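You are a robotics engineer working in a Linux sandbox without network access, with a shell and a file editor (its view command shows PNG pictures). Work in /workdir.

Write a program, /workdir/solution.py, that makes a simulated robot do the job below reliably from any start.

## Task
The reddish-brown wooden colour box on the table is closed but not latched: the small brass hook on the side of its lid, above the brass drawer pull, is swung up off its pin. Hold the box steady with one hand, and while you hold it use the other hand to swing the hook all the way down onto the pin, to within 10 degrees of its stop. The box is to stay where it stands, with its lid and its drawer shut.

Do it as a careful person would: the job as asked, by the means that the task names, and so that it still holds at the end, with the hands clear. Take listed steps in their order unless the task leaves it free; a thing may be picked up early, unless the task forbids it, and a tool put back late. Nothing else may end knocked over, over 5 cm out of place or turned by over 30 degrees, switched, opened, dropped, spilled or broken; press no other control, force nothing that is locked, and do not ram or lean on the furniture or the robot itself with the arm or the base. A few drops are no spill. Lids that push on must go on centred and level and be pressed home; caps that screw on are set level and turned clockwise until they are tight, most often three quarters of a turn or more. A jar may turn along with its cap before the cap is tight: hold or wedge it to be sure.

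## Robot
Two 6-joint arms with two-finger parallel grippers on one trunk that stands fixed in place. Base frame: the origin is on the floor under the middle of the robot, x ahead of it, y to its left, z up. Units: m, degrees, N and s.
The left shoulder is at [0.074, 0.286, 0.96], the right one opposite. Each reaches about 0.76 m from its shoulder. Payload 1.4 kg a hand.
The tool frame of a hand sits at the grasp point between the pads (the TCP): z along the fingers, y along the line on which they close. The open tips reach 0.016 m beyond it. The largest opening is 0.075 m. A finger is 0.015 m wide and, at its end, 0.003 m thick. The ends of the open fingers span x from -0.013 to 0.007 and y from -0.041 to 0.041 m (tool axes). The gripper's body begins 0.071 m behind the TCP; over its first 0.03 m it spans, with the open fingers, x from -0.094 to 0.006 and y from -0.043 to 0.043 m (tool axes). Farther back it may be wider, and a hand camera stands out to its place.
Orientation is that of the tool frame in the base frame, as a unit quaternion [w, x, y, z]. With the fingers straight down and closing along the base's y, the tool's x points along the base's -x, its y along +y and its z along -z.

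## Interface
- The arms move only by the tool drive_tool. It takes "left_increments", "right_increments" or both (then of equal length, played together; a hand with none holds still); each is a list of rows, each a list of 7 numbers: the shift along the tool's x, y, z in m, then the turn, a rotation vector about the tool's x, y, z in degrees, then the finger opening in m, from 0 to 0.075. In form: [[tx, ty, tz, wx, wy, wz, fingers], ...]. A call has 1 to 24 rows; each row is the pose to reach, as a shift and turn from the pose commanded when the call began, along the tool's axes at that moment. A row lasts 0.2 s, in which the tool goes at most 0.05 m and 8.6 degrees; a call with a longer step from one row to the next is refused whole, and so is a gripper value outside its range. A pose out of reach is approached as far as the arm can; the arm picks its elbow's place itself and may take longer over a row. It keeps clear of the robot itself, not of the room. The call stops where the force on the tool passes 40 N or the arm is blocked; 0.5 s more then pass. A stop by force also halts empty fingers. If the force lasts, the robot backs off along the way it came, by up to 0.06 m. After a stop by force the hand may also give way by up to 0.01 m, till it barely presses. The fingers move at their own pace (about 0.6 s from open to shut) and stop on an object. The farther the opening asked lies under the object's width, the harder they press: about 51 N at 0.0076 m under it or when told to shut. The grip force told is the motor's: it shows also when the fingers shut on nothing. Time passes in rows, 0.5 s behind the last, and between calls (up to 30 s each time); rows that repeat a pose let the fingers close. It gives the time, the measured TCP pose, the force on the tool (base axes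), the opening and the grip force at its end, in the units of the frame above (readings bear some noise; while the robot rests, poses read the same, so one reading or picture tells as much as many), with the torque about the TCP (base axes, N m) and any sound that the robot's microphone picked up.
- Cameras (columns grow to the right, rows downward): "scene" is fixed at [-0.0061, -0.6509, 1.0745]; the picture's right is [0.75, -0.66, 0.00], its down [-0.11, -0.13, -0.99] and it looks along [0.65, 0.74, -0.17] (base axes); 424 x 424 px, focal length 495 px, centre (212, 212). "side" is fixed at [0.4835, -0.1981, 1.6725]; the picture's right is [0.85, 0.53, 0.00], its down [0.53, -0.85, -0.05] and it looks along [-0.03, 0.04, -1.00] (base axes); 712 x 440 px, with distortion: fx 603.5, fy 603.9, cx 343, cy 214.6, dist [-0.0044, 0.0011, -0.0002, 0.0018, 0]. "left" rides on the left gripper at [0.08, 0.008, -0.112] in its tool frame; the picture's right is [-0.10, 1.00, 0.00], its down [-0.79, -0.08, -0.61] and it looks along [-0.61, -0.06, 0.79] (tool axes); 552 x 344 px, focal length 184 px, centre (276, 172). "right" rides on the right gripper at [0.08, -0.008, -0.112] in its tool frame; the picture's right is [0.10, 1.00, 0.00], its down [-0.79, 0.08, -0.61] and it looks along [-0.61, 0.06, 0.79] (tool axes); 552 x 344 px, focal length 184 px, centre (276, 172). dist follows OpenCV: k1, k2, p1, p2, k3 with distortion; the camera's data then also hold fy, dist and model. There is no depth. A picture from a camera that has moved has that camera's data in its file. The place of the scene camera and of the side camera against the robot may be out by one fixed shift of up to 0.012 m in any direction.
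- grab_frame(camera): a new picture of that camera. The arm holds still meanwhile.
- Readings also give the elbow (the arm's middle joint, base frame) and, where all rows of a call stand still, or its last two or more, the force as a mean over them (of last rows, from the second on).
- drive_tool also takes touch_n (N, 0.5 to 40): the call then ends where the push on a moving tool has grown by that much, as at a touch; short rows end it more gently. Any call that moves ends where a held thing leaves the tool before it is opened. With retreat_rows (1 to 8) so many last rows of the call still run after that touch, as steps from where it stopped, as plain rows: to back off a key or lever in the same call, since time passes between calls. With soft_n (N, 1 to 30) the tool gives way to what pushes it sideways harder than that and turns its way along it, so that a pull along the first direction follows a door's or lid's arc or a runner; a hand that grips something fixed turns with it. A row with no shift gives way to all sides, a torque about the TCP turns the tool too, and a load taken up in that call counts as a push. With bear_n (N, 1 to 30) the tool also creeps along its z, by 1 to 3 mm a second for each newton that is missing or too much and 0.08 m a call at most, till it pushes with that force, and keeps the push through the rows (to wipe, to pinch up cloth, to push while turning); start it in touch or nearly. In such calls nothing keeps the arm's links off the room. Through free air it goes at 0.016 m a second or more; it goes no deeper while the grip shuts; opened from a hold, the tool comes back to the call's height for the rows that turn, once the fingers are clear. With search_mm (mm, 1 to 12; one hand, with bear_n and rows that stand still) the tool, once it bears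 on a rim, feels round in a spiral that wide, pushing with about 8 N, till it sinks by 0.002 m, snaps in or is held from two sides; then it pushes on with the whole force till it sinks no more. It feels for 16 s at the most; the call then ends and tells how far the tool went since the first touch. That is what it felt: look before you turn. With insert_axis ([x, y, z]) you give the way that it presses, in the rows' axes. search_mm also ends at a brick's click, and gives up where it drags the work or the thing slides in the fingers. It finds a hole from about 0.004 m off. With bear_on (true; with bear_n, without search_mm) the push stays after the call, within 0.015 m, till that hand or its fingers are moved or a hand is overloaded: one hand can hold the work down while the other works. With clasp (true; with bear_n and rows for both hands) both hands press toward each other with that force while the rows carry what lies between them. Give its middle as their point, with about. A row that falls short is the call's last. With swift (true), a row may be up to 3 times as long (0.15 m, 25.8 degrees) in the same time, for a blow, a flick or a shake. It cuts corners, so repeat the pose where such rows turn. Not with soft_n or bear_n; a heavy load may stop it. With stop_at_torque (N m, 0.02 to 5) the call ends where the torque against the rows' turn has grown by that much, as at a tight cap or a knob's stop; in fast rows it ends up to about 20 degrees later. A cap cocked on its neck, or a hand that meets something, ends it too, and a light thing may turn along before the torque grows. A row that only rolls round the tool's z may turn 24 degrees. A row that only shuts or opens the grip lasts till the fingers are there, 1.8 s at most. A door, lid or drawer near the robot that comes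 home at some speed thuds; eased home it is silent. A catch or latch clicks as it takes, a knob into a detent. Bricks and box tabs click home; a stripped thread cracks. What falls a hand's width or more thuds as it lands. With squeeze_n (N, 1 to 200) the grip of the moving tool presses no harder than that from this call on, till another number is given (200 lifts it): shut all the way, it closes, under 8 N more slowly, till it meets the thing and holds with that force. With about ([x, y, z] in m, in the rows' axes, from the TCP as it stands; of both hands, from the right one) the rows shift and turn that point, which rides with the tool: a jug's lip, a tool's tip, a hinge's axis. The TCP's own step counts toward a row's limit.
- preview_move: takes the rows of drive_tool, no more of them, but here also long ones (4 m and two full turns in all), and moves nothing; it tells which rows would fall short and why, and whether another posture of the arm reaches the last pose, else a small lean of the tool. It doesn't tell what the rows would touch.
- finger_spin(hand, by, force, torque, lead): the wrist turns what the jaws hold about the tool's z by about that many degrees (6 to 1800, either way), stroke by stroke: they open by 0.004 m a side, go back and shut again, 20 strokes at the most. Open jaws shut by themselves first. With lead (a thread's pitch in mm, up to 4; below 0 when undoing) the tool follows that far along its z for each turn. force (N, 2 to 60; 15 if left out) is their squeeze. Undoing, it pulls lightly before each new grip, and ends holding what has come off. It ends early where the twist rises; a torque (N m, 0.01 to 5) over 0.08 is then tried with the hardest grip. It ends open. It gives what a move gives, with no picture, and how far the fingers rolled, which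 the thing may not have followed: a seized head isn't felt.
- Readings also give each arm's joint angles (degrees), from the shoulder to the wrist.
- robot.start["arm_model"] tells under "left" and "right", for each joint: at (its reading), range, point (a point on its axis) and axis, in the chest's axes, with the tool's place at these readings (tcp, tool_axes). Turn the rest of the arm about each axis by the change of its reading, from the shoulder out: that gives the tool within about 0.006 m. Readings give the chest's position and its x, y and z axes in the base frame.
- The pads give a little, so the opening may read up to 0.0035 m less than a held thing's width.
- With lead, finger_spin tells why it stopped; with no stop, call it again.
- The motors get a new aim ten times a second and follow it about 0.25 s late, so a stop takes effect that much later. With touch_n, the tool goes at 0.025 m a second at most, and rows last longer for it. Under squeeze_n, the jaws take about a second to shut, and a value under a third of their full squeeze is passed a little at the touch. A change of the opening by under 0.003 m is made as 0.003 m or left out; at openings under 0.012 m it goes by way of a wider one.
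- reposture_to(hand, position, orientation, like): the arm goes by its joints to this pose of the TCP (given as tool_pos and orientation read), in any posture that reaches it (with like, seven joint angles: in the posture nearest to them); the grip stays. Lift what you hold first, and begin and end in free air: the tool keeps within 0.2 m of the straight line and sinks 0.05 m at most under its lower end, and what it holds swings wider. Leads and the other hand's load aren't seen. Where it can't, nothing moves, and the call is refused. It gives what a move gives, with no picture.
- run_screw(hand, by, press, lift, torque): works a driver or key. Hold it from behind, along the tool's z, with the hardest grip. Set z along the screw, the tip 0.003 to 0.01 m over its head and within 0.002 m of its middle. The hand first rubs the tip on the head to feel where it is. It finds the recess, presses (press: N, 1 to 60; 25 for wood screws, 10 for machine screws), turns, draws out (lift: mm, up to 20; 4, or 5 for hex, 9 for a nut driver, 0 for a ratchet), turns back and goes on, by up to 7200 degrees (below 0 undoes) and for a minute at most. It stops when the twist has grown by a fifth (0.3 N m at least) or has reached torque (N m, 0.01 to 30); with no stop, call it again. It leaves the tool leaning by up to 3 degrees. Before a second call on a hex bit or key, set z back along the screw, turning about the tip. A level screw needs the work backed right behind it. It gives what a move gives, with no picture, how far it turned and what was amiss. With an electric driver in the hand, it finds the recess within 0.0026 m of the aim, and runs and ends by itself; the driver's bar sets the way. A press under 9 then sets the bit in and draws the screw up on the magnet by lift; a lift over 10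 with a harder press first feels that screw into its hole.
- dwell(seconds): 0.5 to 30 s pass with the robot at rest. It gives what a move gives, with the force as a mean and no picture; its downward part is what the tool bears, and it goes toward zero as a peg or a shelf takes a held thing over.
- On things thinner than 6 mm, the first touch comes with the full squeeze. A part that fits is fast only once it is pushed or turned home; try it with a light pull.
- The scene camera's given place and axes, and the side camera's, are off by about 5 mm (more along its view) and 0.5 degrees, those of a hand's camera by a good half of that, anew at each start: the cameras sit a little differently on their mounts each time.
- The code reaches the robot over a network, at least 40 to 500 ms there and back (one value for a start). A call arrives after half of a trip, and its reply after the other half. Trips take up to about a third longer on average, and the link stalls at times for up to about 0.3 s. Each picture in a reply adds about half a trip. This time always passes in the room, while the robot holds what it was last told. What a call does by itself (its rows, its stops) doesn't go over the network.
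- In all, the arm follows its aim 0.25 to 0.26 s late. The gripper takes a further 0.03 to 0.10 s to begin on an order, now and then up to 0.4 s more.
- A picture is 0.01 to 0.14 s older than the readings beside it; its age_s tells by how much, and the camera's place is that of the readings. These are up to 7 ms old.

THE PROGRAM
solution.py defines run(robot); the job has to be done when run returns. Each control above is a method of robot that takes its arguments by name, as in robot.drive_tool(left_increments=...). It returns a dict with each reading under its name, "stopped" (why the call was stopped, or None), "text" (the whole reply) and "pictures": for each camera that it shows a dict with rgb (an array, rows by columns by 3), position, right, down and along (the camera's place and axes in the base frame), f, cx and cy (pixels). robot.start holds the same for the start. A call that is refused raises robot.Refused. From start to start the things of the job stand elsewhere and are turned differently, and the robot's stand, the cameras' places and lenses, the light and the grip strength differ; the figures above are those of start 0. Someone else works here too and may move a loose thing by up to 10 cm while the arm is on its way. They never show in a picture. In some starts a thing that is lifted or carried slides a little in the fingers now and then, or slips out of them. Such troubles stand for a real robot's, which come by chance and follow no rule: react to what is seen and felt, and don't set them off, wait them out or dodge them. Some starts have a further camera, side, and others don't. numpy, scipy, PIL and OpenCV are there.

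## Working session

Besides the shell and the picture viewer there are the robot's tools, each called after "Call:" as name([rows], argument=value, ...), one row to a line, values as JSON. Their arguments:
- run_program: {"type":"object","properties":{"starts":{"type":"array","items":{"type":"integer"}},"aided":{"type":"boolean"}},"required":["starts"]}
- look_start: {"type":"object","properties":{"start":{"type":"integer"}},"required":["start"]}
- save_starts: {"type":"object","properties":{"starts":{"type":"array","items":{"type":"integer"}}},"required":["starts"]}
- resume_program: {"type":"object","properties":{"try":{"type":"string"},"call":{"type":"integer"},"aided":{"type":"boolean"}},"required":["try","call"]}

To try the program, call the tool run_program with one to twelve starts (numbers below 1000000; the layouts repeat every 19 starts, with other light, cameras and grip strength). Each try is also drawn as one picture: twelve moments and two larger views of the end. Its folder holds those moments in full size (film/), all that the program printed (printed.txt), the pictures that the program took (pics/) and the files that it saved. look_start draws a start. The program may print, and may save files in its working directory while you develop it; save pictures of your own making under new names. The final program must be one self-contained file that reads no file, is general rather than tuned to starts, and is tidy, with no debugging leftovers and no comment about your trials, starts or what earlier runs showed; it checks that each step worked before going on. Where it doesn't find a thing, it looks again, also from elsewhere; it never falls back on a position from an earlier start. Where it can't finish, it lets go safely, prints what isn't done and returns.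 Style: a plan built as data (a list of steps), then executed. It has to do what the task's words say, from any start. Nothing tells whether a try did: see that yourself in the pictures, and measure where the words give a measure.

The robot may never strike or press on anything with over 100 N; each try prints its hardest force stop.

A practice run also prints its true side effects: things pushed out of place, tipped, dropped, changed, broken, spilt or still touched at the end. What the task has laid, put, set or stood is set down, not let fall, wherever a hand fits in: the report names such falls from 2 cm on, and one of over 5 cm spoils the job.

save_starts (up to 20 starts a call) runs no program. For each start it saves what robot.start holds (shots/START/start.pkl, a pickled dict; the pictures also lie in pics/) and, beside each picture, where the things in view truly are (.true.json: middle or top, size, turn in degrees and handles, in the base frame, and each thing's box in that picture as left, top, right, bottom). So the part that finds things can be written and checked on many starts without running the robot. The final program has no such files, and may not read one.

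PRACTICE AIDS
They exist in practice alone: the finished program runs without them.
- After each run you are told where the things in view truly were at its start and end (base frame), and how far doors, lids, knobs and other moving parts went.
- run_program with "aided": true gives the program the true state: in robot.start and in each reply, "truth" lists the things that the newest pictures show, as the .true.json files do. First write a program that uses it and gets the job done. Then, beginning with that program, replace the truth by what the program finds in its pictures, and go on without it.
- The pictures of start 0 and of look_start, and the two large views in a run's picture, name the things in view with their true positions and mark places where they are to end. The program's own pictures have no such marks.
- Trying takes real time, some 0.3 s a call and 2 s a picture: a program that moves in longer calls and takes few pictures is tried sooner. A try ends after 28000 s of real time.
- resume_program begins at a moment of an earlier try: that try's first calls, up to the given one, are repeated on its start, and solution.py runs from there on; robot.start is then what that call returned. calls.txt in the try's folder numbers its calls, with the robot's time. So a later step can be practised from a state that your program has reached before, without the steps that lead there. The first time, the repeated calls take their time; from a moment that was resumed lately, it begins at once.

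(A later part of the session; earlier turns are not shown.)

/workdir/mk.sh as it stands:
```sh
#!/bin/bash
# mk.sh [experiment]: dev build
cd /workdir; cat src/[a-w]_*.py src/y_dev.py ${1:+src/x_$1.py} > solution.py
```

```bash
cd /workdir && cat tr.py sm.py; python3 tr.py 025_start64; python3 tr.py 025_start68
```

```text
import sys,re
import numpy as np
def vec(l,k): return np.array(l.split(k+' [')[1].split(']')[0].split(),float)
for run in sys.argv[1:]:
    N=open(f'/workdir/runs/{run}/notes.txt').read().split('\n'); out=[]; on=False; z0=None
    for a,b in zip(N,N[1:]):
        if 'CHOSE' in a: out.append('\n  '+re.sub(r'\s+',' ',a.split('CHOSE box')[1].split(' hold')[0])+'\n')
        if 'STEP' in a: on='swing' in a; z0=None
        if on and ' step ' in a:
            t=vec(a,'to'); z0=z0 or t[2]-17; l=' look ' in b; e=vec(b if l else a,'err'); lag=vec(a,'lag')
            out.append('%s z%.0f e(%.0f,%.1f,%.0f) w%.1f,%.1f %s|'%(a.split()[0],t[2]-z0+e[2],e[0],-e[1],e[2],lag[3],lag[4],'h'+b.split('hook')[1].split()[0].split('.')[0]+('!' if ' 0/' in b else '') if l else ''))
        if 'SETBACK' in a or 'hook_angle' in a: out.append('\n  '+re.sub(r'\s+',' ',a[:150])+'\n')
    print(run,*out)
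import sys,re,glob,pickle
for d in sorted(glob.glob(f'/workdir/runs/{sys.argv[1]}_*'),key=lambda d:int(d.split('start')[-1])):
    try: N=open(d+'/notes.txt').read().split('\n')
    except: print(d,'no notes'); continue
    ch=[re.sub(r'\s+',' ',l.split('CHOSE box')[1].split(' off')[0]) for l in N if 'CHOSE' in l]
    ha=[' '.join(l.split()[2:]) for l in N if 'hook_angle' in l]
    su=[l.split()[3] for l in N if ' support ' in l]
    lag=[[abs(float(x)) for x in l.split('lag [')[1].split(']')[0].split()] for l in N if ' step ' in l]
    print(d.split('/')[-1],len(N),ch,'hook',ha,'F',su[-2:],'wristlag',max([max(l[3:5]) for l in lag] or [0]))
    P=open(d+'/printed.txt').read().strip().split('\n')
    if len(P)>1 or not P[0].startswith('Done'): print('    ',P[-6:])
025_start64 
   [646.6 -47.9 762.7 55.4] right open 22+25 [-54. 1. 66.]
 
  [46] hook_angle 83 0.26
 [53] z26 e(2,3.7,9) w-0.5,-0.1 h79| [55] z18 e(1,0.2,1) w-0.3,-0.1 h79| [57] z2 e(-2,-0.8,-8) w0.5,-0.1 h67| [59] z12 e(-0,-1.1,2) w0.7,0.3 h67| [61] z6 e(-1,0.4,-0) w-0.1,0.0 h67| [63] z1 e(0,1.9,-1) w0.0,-0.3 h56| [65] z1 e(0,0.5,-1) w0.3,-0.3 h56| [67] z1 e(1,0.7,3) w-0.3,-0.2 h56| [69] z-8 e(-1,-0.7,-2) w0.3,-0.1 h40| [71] z-8 e(1,0.4,2) w0.4,0.1 h38| [73] z-14 e(1,0.5,0) w1.2,0.1 h27| [75] z-15 e(1,0.8,2) w0.2,-0.1 h24| [77] z-17 e(1,0.4,4) w0.1,-0.1 h16| [79] z-20 e(2,-0.1,2) w0.5,0.0 h13| [81] z-20 e(-1,2.7,4) w0.8,-0.2 h12| [83] z-20 e(1,1.2,4) w1.2,-0.2 h10| [85] z-20 e(-0,-2.1,-1) w0.9,-0.1 | [86] z-18 e(-0,0.1,-1) w0.6,-0.2 | [87] z40 e(-0,1.1,-0) w0.0,-0.1 | 
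  [90] hook_angle 11 0.23
 
  [90] SETBACK the hook stands 11 degrees from its stop None
 [97] z19 e(2,4.6,2) w-0.5,-0.2 h10| [99] z13 e(-1,-0.8,-4) w0.5,-0.2 h10| [101] z14 e(-0,-0.2,4) w0.3,-0.1 h10| [103] z9 e(1,-1.4,-1) w0.5,-0.1 h10| [105] z1 e(-2,1.2,-5) w0.3,-0.1 h10| [107] z7 e(-0,-0.6,1) w0.4,-0.2 h10| [109] z7 e(-0,1.3,5) w0.3,-0.2 h10| [111] z2 e(-0,1.4,0) w-0.0,-0.3 h10| [113] z-2 e(2,0.8,0) w0.0,-0.3 h10| [115] z-7 e(1,-2.0,-1) w0.3,-0.4 h10| [117] z-8 e(-0,-2.5,-2) w0.0,0.1 h10| [119] z-7 e(-1,0.7,3) w0.0,-0.2 h10| [121] z-19 e(-1,1.1,-5) w0.5,-0.2 h10| [123] z-13 e(-1,0.9,1) w0.1,-0.2 h10| [125] z-12 e(2,0.1,5) w0.1,-0.1 h7| [127] z-17 e(1,-0.5,1) w-0.6,-0.1 h2| [129] z-20 e(-0,0.4,1) w0.6,-0.1 h-0| [131] z-16 e(2,2.4,8) w0.5,-0.1 h3| [133] z-22 e(0,2.1,2) w1.0,-0.1 h3| [135] z-21 e(2,-0.3,0) w-0.1,-0.1 | [136] z-20 e(-2,0.1,0) w0.4,0.1 | [137] z45 e(-1,0.1,5) w0.1,0.0 | 
  [140] hook_angle 8 0.15
 
  [140] SETBACK the hook stands 8 degrees from its stop None
 [145] z16 e(-1,2.2,-1) w0.3,-0.1 h2| [147] z18 e(-0,1.1,1) w0.4,-0.2 h2| [149] z7 e(-2,-0.3,-1) w1.1,-0.0 h2| [151] z2 e(-0,0.7,-2) w0.5,-0.2 h2| [153] z2 e(2,-1.9,2) w0.8,-0.3 h2| [155] z6 e(2,-1.5,6) w0.1,-0.1 h2| [157] z6 e(0,-2.6,-2) w0.5,-0.1 h2| [159] z13 e(1,1.9,5) w0.1,0.2 h2| [161] z1 e(-1,1.8,-3) w0.1,-0.0 h2| [163] z2 e(-2,-0.6,-2) w1.0,-0.1 h2| [165] z4 e(0,1.5,4) w0.0,-0.1 h2| [167] z-7 e(-2,-3.3,-7) w0.7,-0.1 h2| [169] z-1 e(-0,-2.3,3) w0.4,-0.2 h2| [171] z-10 e(1,1.0,-6) w0.3,-0.2 h2| [173] z-1 e(2,1.7,7) w-0.3,0.1 h2| [175] z-8 e(-0,0.2,-0) w0.5,0.0 h2| [177] z-13 e(0,-0.3,-1) w0.5,-0.1 h2| [179] z-14 e(-1,0.8,2) w0.5,-0.2 h2| [181] z-18 e(-1,0.1,2) w0.7,-0.0 h2| [183] z-25 e(-1,1.5,-1) w0.1,-0.3 h-0| [185] z-17 e(2,2.5,9) w0.3,-0.0 h0| [187] z-24 e(2,3.1,2) w2.0,-0.2 h0| [189] z-20 e(1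,0.2,4) w0.3,-0.1 | [190] z-25 e(-1,-0.7,-3) w0.5,-0.2 | [191] z40 e(-0,-0.5,-0) w0.2,-0.2 | 
  [194] hook_angle -1 0.25

025_start68 
   [540.6 -92.3 761.6 79.7] right open 25+26 [-54. 2. 66.]
 
  [48] hook_angle 83 0.18
 [53] z18 e(0,0.1,1) w0.7,-0.1 h79| [55] z6 e(-0,-0.7,-4) w0.1,0.1 h79| [57] z10 e(-0,0.2,-0) w0.4,0.0 h79| [59] z2 e(1,-0.8,-4) w0.7,-0.1 h75| [61] z6 e(-0,-0.4,-0) w0.2,-0.1 h75| [63] z7 e(0,1.0,5) w0.5,-0.1 h73| [65] z5 e(-0,-0.5,3) w0.1,-0.1 h73| [67] z-1 e(0,1.4,1) w0.2,-0.1 h58| [69] z-4 e(0,0.7,2) w-0.4,-0.1 h56| [71] z-4 e(1,1.3,6) w0.0,0.0 h41| [73] z-16 e(-0,-1.4,-6) w0.4,-0.1 h22| [75] z-14 e(-2,-1.1,-1) w-0.0,-0.2 h22| [77] z-18 e(-1,-0.2,-4) w0.4,-0.2 h18| [79] z-15 e(1,1.4,2) w0.1,-0.0 h11| [81] z-25 e(-2,-1.4,-3) w1.2,0.1 h3| [83] z-17 e(1,3.1,7) w0.4,-0.0 h-0| [85] z-20 e(1,2.7,4) w0.8,0.2 h5| [87] z-17 e(0,-0.8,3) w0.3,-0.1 | [88] z-23 e(-1,-0.5,-5) w-0.2,-0.2 | [89] z44 e(-0,-1.8,4) w0.4,-0.1 | 
  [92] hook_angle 4 0.23
```

```bash
cd /workdir; grep -n "CHOSE\|hook_angle\|SETBACK" runs/025_start6[48]/notes.txt
```

```text
runs/025_start64/notes.txt:17:[16] CHOSE box [646.6 -47.9 762.7  55.4] right open 22+25 [-54.   1.  66.] hold [18.1 55.  78.5] slant 30 off [ 0.4 -0.5  0.7 -1.2  0.6  1.9] [-0.9  0.3 -0.4  1.2 -0.9 -1.1]
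runs/025_start64/notes.txt:39:[46]   hook_angle 83 0.26
runs/025_start64/notes.txt:88:[90]   hook_angle 11 0.23
runs/025_start64/notes.txt:89:[90] SETBACK the hook stands 11 degrees from its stop None
runs/025_start64/notes.txt:144:[140]   hook_angle 8 0.15
runs/025_start64/notes.txt:145:[140] SETBACK the hook stands 8 degrees from its stop None
runs/025_start64/notes.txt:200:[194]   hook_angle -1 0.25
runs/025_start68/notes.txt:22:[16] CHOSE box [540.6 -92.3 761.6  79.7] right open 25+26 [-54.   2.  66.] hold [44.4 55.  78. ] slant 12 off [ 0.3  0.1  0.6 -1.1  0.1  0.8] [-0.8  0.4 -0.1  1.5  1.  -0.4]
runs/025_start68/notes.txt:46:[48]   hook_angle 83 0.18
runs/025_start68/notes.txt:91:[92]   hook_angle 4 0.23
```

```bash
cd /workdir && cat > t51.py <<'EOF'
import glob,re,numpy as np
R=[]
for f in sorted(glob.glob('runs/*/notes.txt')):
    if int(f[5:8])<17: continue
    N=open(f).read().split('\n'); hk=None
    for l in N:
        if ' look ' in l and 'hook' in l:
            try: hk=float(l.split('hook')[1].split()[0])
            except: hk=None
        if 'hook_angle' in l and hk is not None and l.split()[2]!='None':
            a,c=map(float,l.split()[2:4])
            if c>0.08: R.append((hk,a,c,f.split('/')[1]))
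A=np.array([r[:3] for r in R]); lo=A[:,0]<30
e=A[lo,1]-A[lo,0]; print(len(e),e.mean(),e.std(),np.sort(e).round(1))
e=A[~lo,1]-A[~lo,0]; print(len(e),e.mean(),e.std(),np.sort(e).round(1))
print([r for r in R if r[0]<30 and (r[0]>1.5 or abs(r[1]-r[0])>3)])
EOF
python3 t51.py
```

```text
50 0.14400000000000002 1.7802426800860607 [-4.5 -4.  -2.  -2.  -2.  -2.  -1.7 -1.3 -1.3 -1.2 -1.  -1.  -1.  -1.
 -1.  -1.   0.   0.   0.   0.   0.   0.   0.   0.   0.   0.   0.   0.
  0.2  0.6  0.6  1.   1.   1.   1.   1.   1.   1.   1.   1.   1.   1.
  1.   1.5  1.6  1.8  3.7  4.   4.   5.2]
49 -0.1346938775510187 1.7332935524434712 [-2.8 -2.2 -1.8 -1.8 -1.8 -1.8 -1.8 -1.8 -1.8 -1.8 -1.8 -1.8 -1.8 -1.8
 -1.8 -1.7 -1.2 -0.8 -0.8 -0.8 -0.8 -0.8 -0.8 -0.8 -0.7 -0.7 -0.4  0.2
  0.2  0.2  0.2  0.2  0.2  0.3  0.3  0.6  1.2  1.2  1.2  1.2  1.2  1.3
  2.2  3.2  3.2  3.2  3.2  3.2  4.2]
[(5.3, 9.0, 0.18, '017_start7'), (5.2, 4.0, 0.14, '017_start7'), (-0.0, 4.0, 0.23, '018_start22'), (-0.0, 4.0, 0.19, '018_start30'), (-0.0, -4.0, 0.27, '020_start14'), (26.4, 27.0, 0.26, '020_start15'), (5.8, 6.0, 0.25, '024_start45'), (2.5, -2.0, 0.23, '024_start45'), (10.4, 11.0, 0.23, '025_start64'), (2.8, 8.0, 0.15, '025_start64'), (5.7, 4.0, 0.23, '025_start68')]
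```

```bash
cd /workdir && ./mk.sh && python3 -c "import ast;ast.parse(open('solution.py').read())"
```

```text
(no output)
```

Call:
run_program(starts=[49,57,59,60,61,62,63,65,66,67,83,87], aided=true)

```text
start 49: the program ran to its end; ended at 207 s after 94 calls; force stops 0; side effects: none; picture: runs/026_start49/film.png
truly, at the start (base frame, m): mahogany colour box middle [0.54, -0.087, 0.789], turned 80.0 degrees; brass hook middle [0.613, -0.104, 0.825], turned to 80.0 degrees (shut 0.0, open 80.0); colour box lid middle [0.538, -0.086, 0.832], turned to -0.0 degrees (shut 0.0, open 100.0); colour box drawer middle [0.556, -0.089, 0.771], slid to 0.0 (shut 0.0, open 0.11); brass drawer pull middle [0.618, -0.101, 0.779], turned to 0.1 degrees (shut 0.0, open 85.0)
truly, at the end (base frame, m): mahogany colour box middle [0.54, -0.086, 0.789], turned 80.0 degrees; brass hook middle [0.615, -0.092, 0.812], turned to -0.0 degrees (shut 0.0, open 80.0); colour box lid middle [0.538, -0.086, 0.832], turned to -0.0 degrees (shut 0.0, open 100.0); colour box drawer middle [0.556, -0.089, 0.771], slid to 0.0 (shut 0.0, open 0.11); brass drawer pull middle [0.618, -0.101, 0.779], turned to 1.5 degrees (shut 0.0, open 85.0)
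truly, parts that move: brass hook turns from 0 (shut) to 80 (open) degrees: 80 at the start, -0 to 80 on the way, -0 at the end; colour box lid turns from 0 (shut) to 100 (open) degrees: -0 at the start, -0 to -0 on the way, -0 at the end; colour box drawer slides from 0 (shut) to 110 (open) mm: 0 at the start, 0 to 0 on the way, 0 at the end; brass drawer pull turns from 0 (shut) to 85 (open) degrees: 0.1 at the start, 0.1 to 1.5 on the way, 1.5 at the end; left ribbon tab turns from 0 (shut) to 50 (open) degrees: -0 at the start, -0 to -0 on the way, -0 at the end; right ribbon tab turns from 0 (shut) to 50 (open) degrees: -1 at the start, -1 to -1 on the way, -1 at the end
Done: the hook is seen 1 degrees from its stop.

start 57: the program ran to its end; ended at 171 s after 89 calls; force stops 0; side effects: none; picture: runs/026_start57/film.png
truly, at the start (base frame, m): mahogany colour box middle [0.572, -0.14, 0.789], turned -52.0 degrees; brass hook middle [0.51, -0.183, 0.825], turned to 80.0 degrees (shut 0.0, open 80.0); brass drawer pull middle [0.51, -0.188, 0.779], turned to 0.1 degrees (shut 0.0, open 85.0); colour box lid middle [0.574, -0.138, 0.832], turned to -0.0 degrees (shut 0.0, open 100.0); colour box drawer middle [0.56, -0.149, 0.771], slid to 0.0 (shut 0.0, open 0.11)
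truly, at the end (base frame, m): mahogany colour box middle [0.573, -0.14, 0.789], turned -52.0 degrees; brass hook middle [0.519, -0.193, 0.812], turned to -0.0 degrees (shut 0.0, open 80.0); brass drawer pull middle [0.51, -0.189, 0.779], turned to 1.2 degrees (shut 0.0, open 85.0); colour box lid middle [0.574, -0.138, 0.832], turned to -0.0 degrees (shut 0.0, open 100.0); colour box drawer middle [0.56, -0.15, 0.771], slid to 0.0 (shut 0.0, open 0.11)
truly, parts that move: brass hook turns from 0 (shut) to 80 (open) degrees: 80 at the start, -0 to 80 on the way, -0 at the end; brass drawer pull turns from 0 (shut) to 85 (open) degrees: 0.1 at the start, 0.1 to 1.2 on the way, 1.2 at the end; colour box lid turns from 0 (shut) to 100 (open) degrees: -0 at the start, -0 to -0 on the way, -0 at the end; colour box drawer slides from 0 (shut) to 110 (open) mm: 0 at the start, 0 to 0 on the way, 0 at the end; supply drawer slides from 0 (shut) to 320 (open) mm: 0 at the start, 0 to 0 on the way, 0 at the end; right ribbon tab turns from 0 (shut) to 50 (open) degrees: -1 at the start, -1 to -1 on the way, -1 at the end; left ribbon tab turns from 0 (shut) to 50 (open) degrees: -0 at the start, -0 to -0 on the way, -0 at the end
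Done: the hook is seen 1 degrees from its stop.

start 59: the program ran to its end; ended at 175 s after 85 calls; force stops 0; side effects: none; picture: runs/026_start59/film.png
truly, at the start (base frame, m): mahogany colour box middle [0.613, 0.079, 0.789], turned -45.0 degrees; brass hook middle [0.557, 0.03, 0.825], turned to 80.0 degrees (shut 0.0, open 80.0); brass drawer pull middle [0.557, 0.024, 0.779], turned to 0.1 degrees (shut 0.0, open 85.0); colour box lid middle [0.615, 0.081, 0.832], turned to -0.0 degrees (shut 0.0, open 100.0); colour box drawer middle [0.602, 0.068, 0.771], slid to 0.0 (shut 0.0, open 0.11)
truly, at the end (base frame, m): mahogany colour box middle [0.613, 0.08, 0.789], turned -45.0 degrees; brass hook middle [0.565, 0.021, 0.812], turned to -0.0 degrees (shut 0.0, open 80.0); brass drawer pull middle [0.557, 0.024, 0.779], turned to 1.3 degrees (shut 0.0, open 85.0); colour box lid middle [0.615, 0.081, 0.832], turned to -0.0 degrees (shut 0.0, open 100.0); colour box drawer middle [0.602, 0.068, 0.771], slid to 0.0 (shut 0.0, open 0.11)
truly, parts that move: brass hook turns from 0 (shut) to 80 (open) degrees: 80 at the start, 0 to 80 on the way, -0 at the end; brass drawer pull turns from 0 (shut) to 85 (open) degrees: 0.1 at the start, 0.1 to 1.3 on the way, 1.3 at the end; colour box lid turns from 0 (shut) to 100 (open) degrees: -0 at the start, -0 to -0 on the way, -0 at the end; colour box drawer slides from 0 (shut) to 110 (open) mm: 0 at the start, 0 to 0 on the way, 0 at the end; pen drawer slides from 0 (shut) to 320 (open) mm: 0 at the start, 0 to 0 on the way, 0 at the end
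Done: the hook is seen 0 degrees from its stop.

start 60: the program ran to its end; ended at 196 s after 89 calls; force stops 0; side effects: none; picture: runs/026_start60/film.png
truly, at the start (base frame, m): mahogany colour box middle [0.653, 0.054, 0.789], turned 29.0 degrees; brass hook middle [0.686, -0.014, 0.825], turned to 80.0 degrees (shut 0.0, open 80.0); colour box lid middle [0.652, 0.056, 0.832], turned to -0.0 degrees (shut 0.0, open 100.0); colour box drawer middle [0.661, 0.04, 0.771], slid to 0.0 (shut 0.0, open 0.11); brass drawer pull middle [0.692, -0.015, 0.779], turned to 0.1 degrees (shut 0.0, open 85.0)
truly, at the end (base frame, m): mahogany colour box middle [0.653, 0.054, 0.789], turned 30.0 degrees; brass hook middle [0.697, -0.007, 0.812], turned to -0.0 degrees (shut 0.0, open 80.0); colour box lid middle [0.652, 0.056, 0.832], turned to -0.0 degrees (shut 0.0, open 100.0); colour box drawer middle [0.661, 0.04, 0.771], slid to 0.0 (shut 0.0, open 0.11); brass drawer pull middle [0.692, -0.015, 0.779], turned to 1.3 degrees (shut 0.0, open 85.0)
truly, parts that move: brass hook turns from 0 (shut) to 80 (open) degrees: 80 at the start, -0 to 80 on the way, -0 at the end; colour box lid turns from 0 (shut) to 100 (open) degrees: -0 at the start, -0 to -0 on the way, -0 at the end; colour box drawer slides from 0 (shut) to 110 (open) mm: 0 at the start, 0 to 0 on the way, 0 at the end; brass drawer pull turns from 0 (shut) to 85 (open) degrees: 0.1 at the start, 0.1 to 1.3 on the way, 1.3 at the end; pen drawer slides from 0 (shut) to 320 (open) mm: 0 at the start, 0 to 0 on the way, 0 at the end; left ribbon tab turns from 0 (shut) to 50 (open) degrees: -0 at the start, -0 to -0 on the way, -0 at the end; right ribbon tab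 turns from 0 (shut) to 50 (open) degrees: -1 at the start, -1 to -1 on the way, -1 at the end
Done: the hook is seen 1 degrees from its stop.

start 61: the program ran to its end; ended at 244 s after 107 calls; force stops 0; side effects: none; picture: runs/026_start61/film.png
truly, at the start (base frame, m): mahogany colour box middle [0.644, -0.122, 0.789], turned -22.0 degrees; brass hook middle [0.611, -0.19, 0.825], turned to 80.0 degrees (shut 0.0, open 80.0); brass drawer pull middle [0.614, -0.195, 0.779], turned to 0.1 degrees (shut 0.0, open 85.0); colour box lid middle [0.645, -0.12, 0.832], turned to -0.0 degrees (shut 0.0, open 100.0); colour box drawer middle [0.638, -0.137, 0.771], slid to 0.0 (shut 0.0, open 0.11)
truly, at the end (base frame, m): mahogany colour box middle [0.644, -0.122, 0.789], turned -22.0 degrees; brass hook middle [0.623, -0.195, 0.812], turned to -0.0 degrees (shut 0.0, open 80.0); brass drawer pull middle [0.614, -0.195, 0.779], turned to 1.7 degrees (shut 0.0, open 85.0); colour box lid middle [0.645, -0.12, 0.832], turned to -0.0 degrees (shut 0.0, open 100.0); colour box drawer middle [0.638, -0.137, 0.771], slid to 0.0 (shut 0.0, open 0.11)
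truly, parts that move: brass hook turns from 0 (shut) to 80 (open) degrees: 80 at the start, -0 to 80 on the way, -0 at the end; brass drawer pull turns from 0 (shut) to 85 (open) degrees: 0.1 at the start, 0.1 to 1.7 on the way, 1.7 at the end; colour box lid turns from 0 (shut) to 100 (open) degrees: -0 at the start, -0 to -0 on the way, -0 at the end; colour box drawer slides from 0 (shut) to 110 (open) mm: 0 at the start, 0 to 0 on the way, 0 at the end; left ribbon tab turns from 0 (shut) to 50 (open) degrees: -0 at the start, -0 to -0 on the way, -0 at the end; right ribbon tab turns from 0 (shut) to 50 (open) degrees: -1 at the start, -1 to -1 on the way, -1 at the end; supply drawer slides from 0 (shut) to 320 (open) mm: 0 at the start, 0 to 0 on the way, 0 at the end
Done: the hook is seen 1 degrees from its stop.

start 62: the program ran to its end; ended at 231 s after 97 calls; force stops 0; side effects: none; picture: runs/026_start62/film.png
truly, at the start (base frame, m): mahogany colour box middle [0.716, -0.059, 0.789], turned -95.0 degrees; brass hook middle [0.641, -0.048, 0.825], turned to 80.0 degrees (shut 0.0, open 80.0); brass drawer pull middle [0.637, -0.052, 0.779], turned to 0.1 degrees (shut 0.0, open 85.0); colour box lid middle [0.718, -0.059, 0.832], turned to -0.0 degrees (shut 0.0, open 100.0)
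truly, at the end (base frame, m): mahogany colour box middle [0.716, -0.059, 0.789], turned -95.0 degrees; brass hook middle [0.64, -0.059, 0.812], turned to 3.1 degrees (shut 0.0, open 80.0); brass drawer pull middle [0.637, -0.052, 0.779], turned to 1.5 degrees (shut 0.0, open 85.0); colour box lid middle [0.718, -0.059, 0.832], turned to -0.0 degrees (shut 0.0, open 100.0)
truly, parts that move: brass hook turns from 0 (shut) to 80 (open) degrees: 80 at the start, 3.1 to 80 on the way, 3.1 at the end; brass drawer pull turns from 0 (shut) to 85 (open) degrees: 0.1 at the start, 0.1 to 1.5 on the way, 1.5 at the end; colour box lid turns from 0 (shut) to 100 (open) degrees: -0 at the start, -0 to -0 on the way, -0 at the end; colour box drawer slides from 0 (shut) to 110 (open) mm: 0 at the start, 0 to 0 on the way, 0 at the end; right ribbon tab turns from 0 (shut) to 50 (open) degrees: -1 at the start, -1 to -1 on the way, -1 at the end
Done: the hook is seen 3 degrees from its stop.

start 63: the program ran to its end; ended at 193 s after 93 calls; force stops 0; side effects: none; picture: runs/026_start63/film.png
truly, at the start (base frame, m): mahogany colour box middle [0.593, -0.165, 0.789], turned -59.0 degrees; brass hook middle [0.526, -0.2, 0.825], turned to 80.0 degrees (shut 0.0, open 80.0); colour box lid middle [0.595, -0.164, 0.832], turned to -0.0 degrees (shut 0.0, open 100.0); colour box drawer middle [0.579, -0.174, 0.771], slid to 0.0 (shut 0.0, open 0.11)
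truly, at the end (base frame, m): mahogany colour box middle [0.593, -0.165, 0.789], turned -59.0 degrees; colour box lid middle [0.595, -0.164, 0.832], turned to -0.0 degrees (shut 0.0, open 100.0); colour box drawer middle [0.579, -0.174, 0.771], slid to 0.0 (shut 0.0, open 0.11)
truly, parts that move: brass hook turns from 0 (shut) to 80 (open) degrees: 80 at the start, -0 to 80 on the way, -0 at the end; colour box lid turns from 0 (shut) to 100 (open) degrees: -0 at the start, -0 to -0 on the way, -0 at the end; colour box drawer slides from 0 (shut) to 110 (open) mm: 0 at the start, 0 to 0 on the way, 0 at the end; brass drawer pull turns from 0 (shut) to 85 (open) degrees: 0.1 at the start, 0.1 to 1.4 on the way, 1.4 at the end; supply drawer slides from 0 (shut) to 320 (open) mm: 0 at the start, 0 to 0 on the way, 0 at the end; right ribbon tab turns from 0 (shut) to 50 (open) degrees: -1 at the start, -1 to -1 on the way, -1 at the end
Done: the hook is seen 0 degrees from its stop.

start 65: the program ran to its end; ended at 178 s after 99 calls; force stops 0; side effects: none; picture: runs/026_start65/film.png
truly, at the start (base frame, m): mahogany colour box middle [0.675, -0.114, 0.789], turned -89.0 degrees; brass hook middle [0.599, -0.111, 0.825], turned to 80.0 degrees (shut 0.0, open 80.0); brass drawer pull middle [0.596, -0.115, 0.779], turned to 0.1 degrees (shut 0.0, open 85.0); colour box lid middle [0.677, -0.114, 0.832], turned to -0.0 degrees (shut 0.0, open 100.0); colour box drawer middle [0.659, -0.114, 0.771], slid to 0.0 (shut 0.0, open 0.11)
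truly, at the end (base frame, m): mahogany colour box middle [0.675, -0.114, 0.789], turned -89.0 degrees; brass hook middle [0.599, -0.123, 0.812], turned to -0.0 degrees (shut 0.0, open 80.0); brass drawer pull middle [0.595, -0.115, 0.779], turned to 1.3 degrees (shut 0.0, open 85.0); colour box lid middle [0.677, -0.114, 0.832], turned to -0.0 degrees (shut 0.0, open 100.0); colour box drawer middle [0.658, -0.115, 0.771], slid to 0.0 (shut 0.0, open 0.11)
truly, parts that move: brass hook turns from 0 (shut) to 80 (open) degrees: 80 at the start, -0 to 80 on the way, -0 at the end; brass drawer pull turns from 0 (shut) to 85 (open) degrees: 0.1 at the start, 0.1 to 1.3 on the way, 1.3 at the end; colour box lid turns from 0 (shut) to 100 (open) degrees: -0 at the start, -0 to -0 on the way, -0 at the end; colour box drawer slides from 0 (shut) to 110 (open) mm: 0 at the start, 0 to 0 on the way, 0 at the end; left ribbon tab turns from 0 (shut) to 50 (open) degrees: -0 at the start, -0 to -0 on the way, -0 at the end; supply drawer slides from 0 (shut) to 320 (open) mm: 0 at the start, 0 to 0 on the way, 0 at the end; right ribbon tab turns from 0 (shut) to 50 (open) degrees: -1 at the start, -1 to -1 on the way, -1 at the end
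Done: the hook is seen 0 degrees from its stop.

start 66: the program ran to its end; ended at 193 s after 99 calls; force stops 0; side effects: none; picture: runs/026_start66/film.png
truly, at the start (base frame, m): mahogany colour box middle [0.629, -0.081, 0.789], turned -100.0 degrees; brass hook middle [0.555, -0.063, 0.825], turned to 80.0 degrees (shut 0.0, open 80.0); brass drawer pull middle [0.551, -0.067, 0.779], turned to 0.1 degrees (shut 0.0, open 85.0); colour box lid middle [0.631, -0.081, 0.832], turned to -0.0 degrees (shut 0.0, open 100.0); colour box drawer middle [0.613, -0.078, 0.771], slid to 0.0 (shut 0.0, open 0.11)
truly, at the end (base frame, m): mahogany colour box middle [0.629, -0.081, 0.789], turned -100.0 degrees; brass hook middle [0.553, -0.076, 0.812], turned to -0.0 degrees (shut 0.0, open 80.0); brass drawer pull middle [0.551, -0.067, 0.779], turned to 1.4 degrees (shut 0.0, open 85.0); colour box lid middle [0.631, -0.081, 0.832], turned to -0.0 degrees (shut 0.0, open 100.0); colour box drawer middle [0.613, -0.078, 0.771], slid to 0.0 (shut 0.0, open 0.11)
truly, parts that move: brass hook turns from 0 (shut) to 80 (open) degrees: 80 at the start, -0 to 80 on the way, -0 at the end; brass drawer pull turns from 0 (shut) to 85 (open) degrees: 0.1 at the start, 0.1 to 1.4 on the way, 1.4 at the end; colour box lid turns from 0 (shut) to 100 (open) degrees: -0 at the start, -0 to -0 on the way, -0 at the end; colour box drawer slides from 0 (shut) to 110 (open) mm: 0 at the start, 0 to 0 on the way, 0 at the end; supply drawer slides from 0 (shut) to 320 (open) mm: 0 at the start, 0 to 0 on the way, 0 at the end
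Done: the hook is seen 0 degrees from its stop.

start 67: the program ran to its end; ended at 221 s after 97 calls; force stops 0; side effects: none; picture: runs/026_start67/film.png
truly, at the start (base frame, m): mahogany colour box middle [0.61, 0.097, 0.789], turned -4.0 degrees; brass hook middle [0.601, 0.022, 0.825], turned to 80.0 degrees (shut 0.0, open 80.0); colour box lid middle [0.61, 0.099, 0.832], turned to -0.0 degrees (shut 0.0, open 100.0); colour box drawer middle [0.609, 0.081, 0.771], slid to 0.0 (shut 0.0, open 0.11); brass drawer pull middle [0.605, 0.018, 0.779], turned to 0.1 degrees (shut 0.0, open 85.0)
truly, at the end (base frame, m): mahogany colour box middle [0.609, 0.097, 0.789], turned -3.0 degrees; brass hook middle [0.613, 0.022, 0.812], turned to -0.0 degrees (shut 0.0, open 80.0); colour box lid middle [0.609, 0.099, 0.832], turned to -0.0 degrees (shut 0.0, open 100.0); colour box drawer middle [0.608, 0.081, 0.771], slid to 0.0 (shut 0.0, open 0.11); brass drawer pull middle [0.604, 0.018, 0.779], turned to 1.5 degrees (shut 0.0, open 85.0)
truly, parts that move: brass hook turns from 0 (shut) to 80 (open) degrees: 80 at the start, -0 to 80 on the way, -0 at the end; colour box lid turns from 0 (shut) to 100 (open) degrees: -0 at the start, -0 to -0 on the way, -0 at the end; colour box drawer slides from 0 (shut) to 110 (open) mm: 0 at the start, 0 to 0 on the way, 0 at the end; brass drawer pull turns from 0 (shut) to 85 (open) degrees: 0.1 at the start, 0.1 to 1.5 on the way, 1.5 at the end; pen drawer slides from 0 (shut) to 320 (open) mm: 0 at the start, 0 to 0 on the way, 0 at the end; supply drawer slides from 0 (shut) to 320 (open) mm: 0 at the start, 0 to 0 on the way, 0 at the end
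Done: the hook is seen 0 degrees from its stop.

start 83: the program ran to its end; ended at 234 s after 99 calls; force stops 0; side effects: none; picture: runs/026_start83/film.png
truly, at the start (base frame, m): mahogany colour box middle [0.646, -0.045, 0.789], turned 56.0 degrees; brass hook middle [0.705, -0.092, 0.825], turned to 80.0 degrees (shut 0.0, open 80.0); colour box lid middle [0.644, -0.044, 0.832], turned to -0.0 degrees (shut 0.0, open 100.0); colour box drawer middle [0.659, -0.054, 0.771], slid to 0.0 (shut 0.0, open 0.11)
truly, at the end (base frame, m): mahogany colour box middle [0.646, -0.045, 0.789], turned 56.0 degrees; brass hook middle [0.712, -0.082, 0.812], turned to 5.1 degrees (shut 0.0, open 80.0); colour box lid middle [0.644, -0.044, 0.832], turned to -0.0 degrees (shut 0.0, open 100.0); colour box drawer middle [0.659, -0.054, 0.771], slid to 0.0 (shut 0.0, open 0.11)
truly, parts that move: brass hook turns from 0 (shut) to 80 (open) degrees: 80 at the start, -0 to 80 on the way, 5.1 at the end; colour box lid turns from 0 (shut) to 100 (open) degrees: -0 at the start, -0 to -0 on the way, -0 at the end; colour box drawer slides from 0 (shut) to 110 (open) mm: 0 at the start, 0 to 0 on the way, 0 at the end; brass drawer pull turns from 0 (shut) to 85 (open) degrees: 0.1 at the start, 0.1 to 1.6 on the way, 1.6 at the end; pen drawer slides from 0 (shut) to 320 (open) mm: 0 at the start, 0 to 0 on the way, 0 at the end; supply drawer slides from 0 (shut) to 320 (open) mm: 0 at the start, 0 to 0 on the way, 0 at the end; right ribbon tab turns from 0 (shut) to 50 (open) degrees: -1 at the start, -1 to -1 on the way, -1 at the end
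Done: the hook is seen 2 degrees from its stop.

start 87: the program ran to its end; ended at 197 s after 96 calls; force stops 0; side effects: none; picture: runs/026_start87/film.png
truly, at the start (base frame, m): mahogany colour box middle [0.54, -0.087, 0.789], turned 80.0 degrees; brass hook middle [0.613, -0.104, 0.825], turned to 80.0 degrees (shut 0.0, open 80.0); colour box lid middle [0.538, -0.086, 0.832], turned to -0.0 degrees (shut 0.0, open 100.0); colour box drawer middle [0.556, -0.089, 0.771], slid to 0.0 (shut 0.0, open 0.11); brass drawer pull middle [0.618, -0.101, 0.779], turned to 0.1 degrees (shut 0.0, open 85.0)
truly, at the end (base frame, m): mahogany colour box middle [0.54, -0.086, 0.789], turned 80.0 degrees; brass hook middle [0.615, -0.092, 0.812], turned to -0.0 degrees (shut 0.0, open 80.0); colour box lid middle [0.538, -0.086, 0.832], turned to -0.0 degrees (shut 0.0, open 100.0); colour box drawer middle [0.556, -0.089, 0.771], slid to 0.0 (shut 0.0, open 0.11); brass drawer pull middle [0.618, -0.101, 0.779], turned to 1.4 degrees (shut 0.0, open 85.0)
truly, parts that move: brass hook turns from 0 (shut) to 80 (open) degrees: 80 at the start, -0 to 80 on the way, -0 at the end; colour box lid turns from 0 (shut) to 100 (open) degrees: -0 at the start, -0 to -0 on the way, -0 at the end; colour box drawer slides from 0 (shut) to 110 (open) mm: 0 at the start, 0 to 0 on the way, 0 at the end; brass drawer pull turns from 0 (shut) to 85 (open) degrees: 0.1 at the start, 0.1 to 1.4 on the way, 1.4 at the end; left ribbon tab turns from 0 (shut) to 50 (open) degrees: -0 at the start, -0 to -0 on the way, -0 at the end; supply drawer slides from 0 (shut) to 320 (open) mm: 0 at the start, 0 to 0 on the way, 0 at the end; right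 ribbon tab turns from 0 (shut) to 50 (open) degrees: -1 at the start, -1 to -1 on the way, -1 at the end
Done: the hook is seen 2 degrees from its stop.
```

```bash
cd /workdir; python3 sm.py 026 | cut -c1-200; python3 tr.py 026_start83 026_start62 026_start87 026_start49; sed -n '/swing/,/check the hook/p' runs/026_start83/notes.txt | tail -16 | cut -c1-220
```

```text
026_start49 92 [' [541.6 -92.8 761.8 79.7] right open 24+26 [-54. 2. 66.] hold [44.6 53.7 78.1] slant 13'] hook ['83 0.23', '1 0.2'] F ['9.34', '9.11'] wristlag 0.7
026_start57 83 [' [ 580.9 -141.7 763.4 -51.8] right shut 40+25 [-91. 26. 10.] hold [-39.6 0.2 81.2] slant 45'] hook ['79 0.18', '1 0.23'] F ['7.34', '7.31'] wristlag 0.5
026_start59 79 [' [612.3 82.2 758.4 -45.2] right shut 40+27 [-90. 27. 10.] hold [-54.7 5.2 79.7] slant 25'] hook ['80 0.2', '-1 0.25'] F ['9.52', '9.83'] wristlag 0.5
026_start60 79 [' [660.1 63.7 763.4 29.6] right shut 35+26 [ 5. 8. 62.] hold [-12.1 34.8 80.6] slant 38'] hook ['80 0.24', '1 0.29'] F ['8.66', '8.29'] wristlag 0.6
026_start61 105 [' [ 644.6 -117. 758.8 -22.3] right shut 40+24 [-83. 28. 16.] hold [-36.6 29.6 78.9] slant 39'] hook ['77 0.2', '1 0.25'] F ['6.07', '6.18'] wristlag 0.8
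026_start62 89 [' [728.6 -62.9 762.5 265.2] left shut 39+23 [-55. 38. 34.] hold [ 78.3 -30.1 81.5] slant 52'] hook ['79 0.15', '3 0.24'] F ['6.15', '6.32'] wristlag 0.7
026_start63 85 [' [ 596.9 -162.4 760.1 -58.9] right shut 40+24 [-91. 26. 10.] hold [-68.5 -3.7 81.2] slant 46'] hook ['79 0.17', '0 0.22'] F ['7.37', '7.4'] wristlag 0.7
026_start65 91 [' [ 683.4 -120.5 762.8 -89.3] left shut 39+24 [-75. 29. 49.] hold [ 68.8 -27.5 80.9] slant 45'] hook ['78 0.18', '0 0.24'] F ['6.22', '6.55'] wristlag 0.8
026_start66 94 [' [639.6 -82.2 761.6 260.1] left shut 40+26 [111. 30. 10.] hold [ 55.9 -16.1 80.3] slant 33'] hook ['79 0.18', '0 0.26'] F ['8.39', '8.43'] wristlag 1.0
026_start67 88 [' [606. 96. 763.4 -3.6] right shut 39+27 [-77. 28. 33.] hold [-40.2 14.6 79.6] slant 23'] hook ['79 0.22', '-3 0.21'] F ['8.31', '8.07'] wristlag 0.6
026_start83 89 [' [646.9 -47.5 760.6 55.3] right open 22+25 [-54. 1. 66.] hold [17.9 55. 78.6] slant 30'] hook ['80 0.17', '2 0.29'] F ['6.31', '6.41'] wristlag 1.0
026_start87 89 [' [539.9 -94.2 761.3 79.5] right open 25+26 [-54. 2. 65.] hold [44.3 55. 78.1] slant 12'] hook ['83 0.22', '2 0.23'] F ['9.56', '9.52'] wristlag 0.8
026_start83 
   [646.9 -47.5 760.6 55.3] right open 22+25 [-54. 1. 66.]
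 
  [52] hook_angle 80 0.17
 [57] z18 e(0,0.3,1) w0.4,-0.2 h79| [59] z11 e(-0,0.6,1) w0.3,-0.1 h79| [61] z3 e(-0,-0.6,-3) w0.6,0.1 h79| [63] z5 e(-0,0.0,3) w0.6,-0.1 h69| [65] z3 e(2,1.0,5) w0.4,-0.2 h63| [67] z-4 e(-1,0.4,-2) w0.1,-0.2 h52| [69] z-8 e(-1,0.1,-2) w-0.1,-0.2 h45| [71] z-9 e(1,-0.5,1) w-0.2,-0.2 h37| [73] z-15 e(-0,0.3,-1) w0.0,-0.3 h25| [75] z-18 e(-1,-1.6,-0) w0.3,-0.0 h14| [77] z-18 e(2,-0.8,-0) w-0.2,-0.2 h10| [79] z-21 e(-1,0.5,0) w0.3,-0.1 h5| [81] z-21 e(0,3.7,3) w0.3,-0.2 h-0| [83] z-26 e(-1,2.9,-2) w0.7,-0.3 h2| [85] z-26 e(-0,-0.6,-1) w0.5,-0.1 | [86] z-22 e(-0,-0.0,2) w-0.3,-0.2 | [87] z39 e(-0,0.0,-1) w0.0,-0.2 | 
  [90] hook_angle 2 0.29

026_start62 
   [728.6 -62.9 762.5 265.2] left shut 39+23 [-55. 38. 34.]
 
  [50] hook_angle 79 0.15
 [55] z15 e(-2,1.1,-2) w-0.1,0.2 h79| [57] z10 e(-2,-0.6,-0) w0.5,0.2 h79| [59] z12 e(-1,-1.2,2) w-0.2,0.2 h79| [61] z3 e(0,1.2,-3) w0.3,-0.1 h79| [63] z2 e(2,0.7,0) w-0.1,0.0 h71| [65] z-1 e(1,-1.5,1) w0.2,0.0 h71| [67] z-9 e(-2,1.3,-3) w0.1,0.1 h47| [69] z-8 e(-0,-1.6,2) w0.0,0.0 h47| [71] z-10 e(-1,0.4,-0) w-0.2,0.0 h41| [73] z-12 e(2,-0.1,2) w0.0,-0.2 h35| [75] z-19 e(-2,0.6,-2) w0.0,0.3 h19| [77] z-18 e(-1,-2.0,3) w-0.4,0.0 h15| [79] z-26 e(2,4.5,-5) w0.5,-0.1 h5| [81] z-22 e(1,1.4,2) w0.4,-0.2 h3| [83] z-22 e(-1,0.0,-0) w-0.7,0.2 | [84] z-16 e(-0,-0.2,3) w-0.4,0.1 | [85] z37 e(0,0.5,-3) w0.0,-0.2 | 
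  [88] hook_angle 3 0.24

026_start87 
   [539.9 -94.2 761.3 79.5] right open 25+26 [-54. 2. 65.]
 
  [44] hook_angle 83 0.22
 [49] z17 e(-0,-0.7,0) w0.4,-0.2 h79| [51] z13 e(-0,2.3,3) w-0.0,-0.2 h79| [53] z10 e(-1,-0.6,-0) w0.3,-0.1 h79| [55] z8 e(-0,0.4,2) w-0.0,-0.1 h76| [57] z-1 e(0,-0.8,-3) w0.2,0.0 h71| [59] z-0 e(1,1.6,2) w-0.3,-0.1 h63| [61] z-6 e(-0,0.3,-4) w0.5,-0.1 h54| [63] z-8 e(0,-1.2,-2) w-0.2,-0.1 h46| [65] z-9 e(0,-1.7,1) w-0.2,-0.1 h44| [67] z-10 e(-0,0.8,0) w0.5,0.1 h40| [69] z-11 e(-0,0.1,3) w0.2,0.0 h30| [71] z-13 e(1,-0.4,4) w0.2,-0.0 h16| [73] z-23 e(-1,-1.1,-5) w0.2,0.0 h12| [75] z-21 e(-2,-0.0,1) w-0.8,0.0 h9| [77] z-22 e(-1,1.7,-1) w-0.7,0.1 h6| [79] z-22 e(-1,2.8,2) w0.2,-0.2 h-0| [81] z-22 e(-1,2.9,2) w0.0,-0.2 h-0| [83] z-18 e(-0,0.6,5) w-0.7,-0.2 | [84] z-24 e(-0,-1.0,-4) w0.8,-0.2 | [85] z39 e(0,0.2,-1) w0.3,-0.1 | 
  [87] hook_angle 2 0.23

026_start49 
   [541.6 -92.8 761.8 79.7] right open 24+26 [-54. 2. 66.]
 
  [44] hook_angle 83 0.23
 [49] z17 e(-0,0.0,-0) w-0.1,0.0 h79| [51] z8 e(-1,-0.3,-2) w-0.6,0.1 h76| [53] z6 e(-0,1.8,-0) w-0.0,-0.0 h73| [55] z7 e(-1,0.9,1) w-0.3,-0.2 h64| [57] z4 e(0,1.6,2) w-0.7,0.0 h64| [59] z-2 e(1,-1.4,-4) w-0.2,-0.1 h64| [61] z-3 e(0,-2.0,-1) w0.4,-0.1 h54| [63] z-1 e(1,-0.2,1) w0.5,-0.1 h54| [65] z0 e(0,0.4,6) w-0.3,0.0 h54| [67] z-1 e(0,2.0,5) w-0.3,-0.1 h47| [69] z-12 e(-0,0.2,-2) w0.1,-0.0 h30| [71] z-17 e(0,-1.0,-3) w0.6,-0.0 h20| [73] z-21 e(-2,-1.5,-4) w0.1,-0.1 h8| [75] z-22 e(-1,0.8,-1) w0.5,-0.1 h2| [77] z-20 e(-0,2.7,4) w0.3,0.2 h-0| [79] z-20 e(-0,2.5,4) w0.1,0.3 h-0| [81] z-20 e(-1,-0.8,0) w0.1,-0.2 | [82] z-11 e(1,0.9,7) w-0.5,-0.1 | [83] z33 e(-1,-0.3,-7) w0.6,-0.0 | 
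  [85] hook_angle 1 0.2

[73] step right to [  5.3 -51.6  76.9] err [-0.2  0.1 -0.7] dq [ 0.1  0.7 -0.2 -0.4  0.3  0. ] lag [-0.1 -0.  -0.1  0.  -0.3  0. ] F [-5.8, -0.6, 0.4]
[74]   look right 55/55 err [-0.5 -0.3 -0.8] hook 25.2 0.1s
[75] step right to [  7.6 -51.6  73. ] err [-0.8  1.  -0.2] dq [ 0.2  0.7 -0.6 -0.2 -0.2  0.1] lag [-0.   0.2 -0.6  0.3 -0.   0. ] F [0.8, -0.5, -0.2]
[76]   look right 38/40 err [-0.9  1.6 -0.3] hook 14.8 0.2s
[77] step right to [  7.6 -51.6  73. ] err [ 1.3  1.5 -0.4] dq [ 0.2  0.6 -1.3  0.8  0.3  0.3] lag [-0.2 -0.2  0.1 -0.2 -0.2 -0. ] F [-8.4, -1.6, 0.5]
[78]   look right 40/41 err [ 1.6  0.8 -0.4] hook 10.9 0.2s
[79] step right to [ 10.  -51.6  69.2] err [-0.9 -0.   0.2] dq [-0.1  0.4  0.1 -0.7 -0.1  0. ] lag [-0.   0.2 -0.7  0.3 -0.1 -0.2] F [-1.3, -0.3, -0.4]
[80]   look right 37/37 err [-1.4 -0.5  0.3] hook 5.9 0.2s
[81] step right to [ 13.  -51.6  66.7] err [ 0.6 -3.7  3.2] dq [ 0.2  1.5 -2.7  0.4  0.4 -0. ] lag [ 0.1 -0.1  0.3  0.3 -0.2  0. ] F [-10.3, -1.8, 0.7]
[82]   look right 33/34 err [ 0.5 -3.7  3.3] hook -0.0 0.1s
[83] step right to [ 13.  -51.6  66.7] err [ 0.1 -3.  -0.6] dq [ 0.1 -0.1  1.1 -1.1  0.2 -0. ] lag [ 0.1 -0.3  0.2  0.7 -0.3  0. ] F [5.8, 1.3, -1.8]
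[84]   look right 28/28 err [-0.9 -2.9 -1.5] hook 2.5 0.2s
[85] step right to [ 12.1 -60.5  65.2] err [-0.2  0.6 -0.9] dq [-0.4  1.6 -3.   1.6 -0.3 -0.3] lag [-0.1 -0.1 -0.5  0.5 -0.1 -0.1] F [-4.8, -1.0, 1.1]
[86] step right to [  2.1 -63.5  67.2] err [-0.1  0.   1.7] dq [-0.9 -2.   2.7 -0.1 -0.7 -0.8] lag [-0.1 -0.1  0.1 -0.3 -0.2  0. ] F [10.1, 1.1, -2.0]
[87] step right to [  2.1 -63.5 130.8] err [-0.4 -0.  -1. ] dq [-0.  -4.7 -4.8  9.5  0.1  0.1] lag [-0.1 -0.2 -0.2  0.  -0.2 -0.1] F [-8.2, -0.8, -1.7]
[87] STEP check the hook
```

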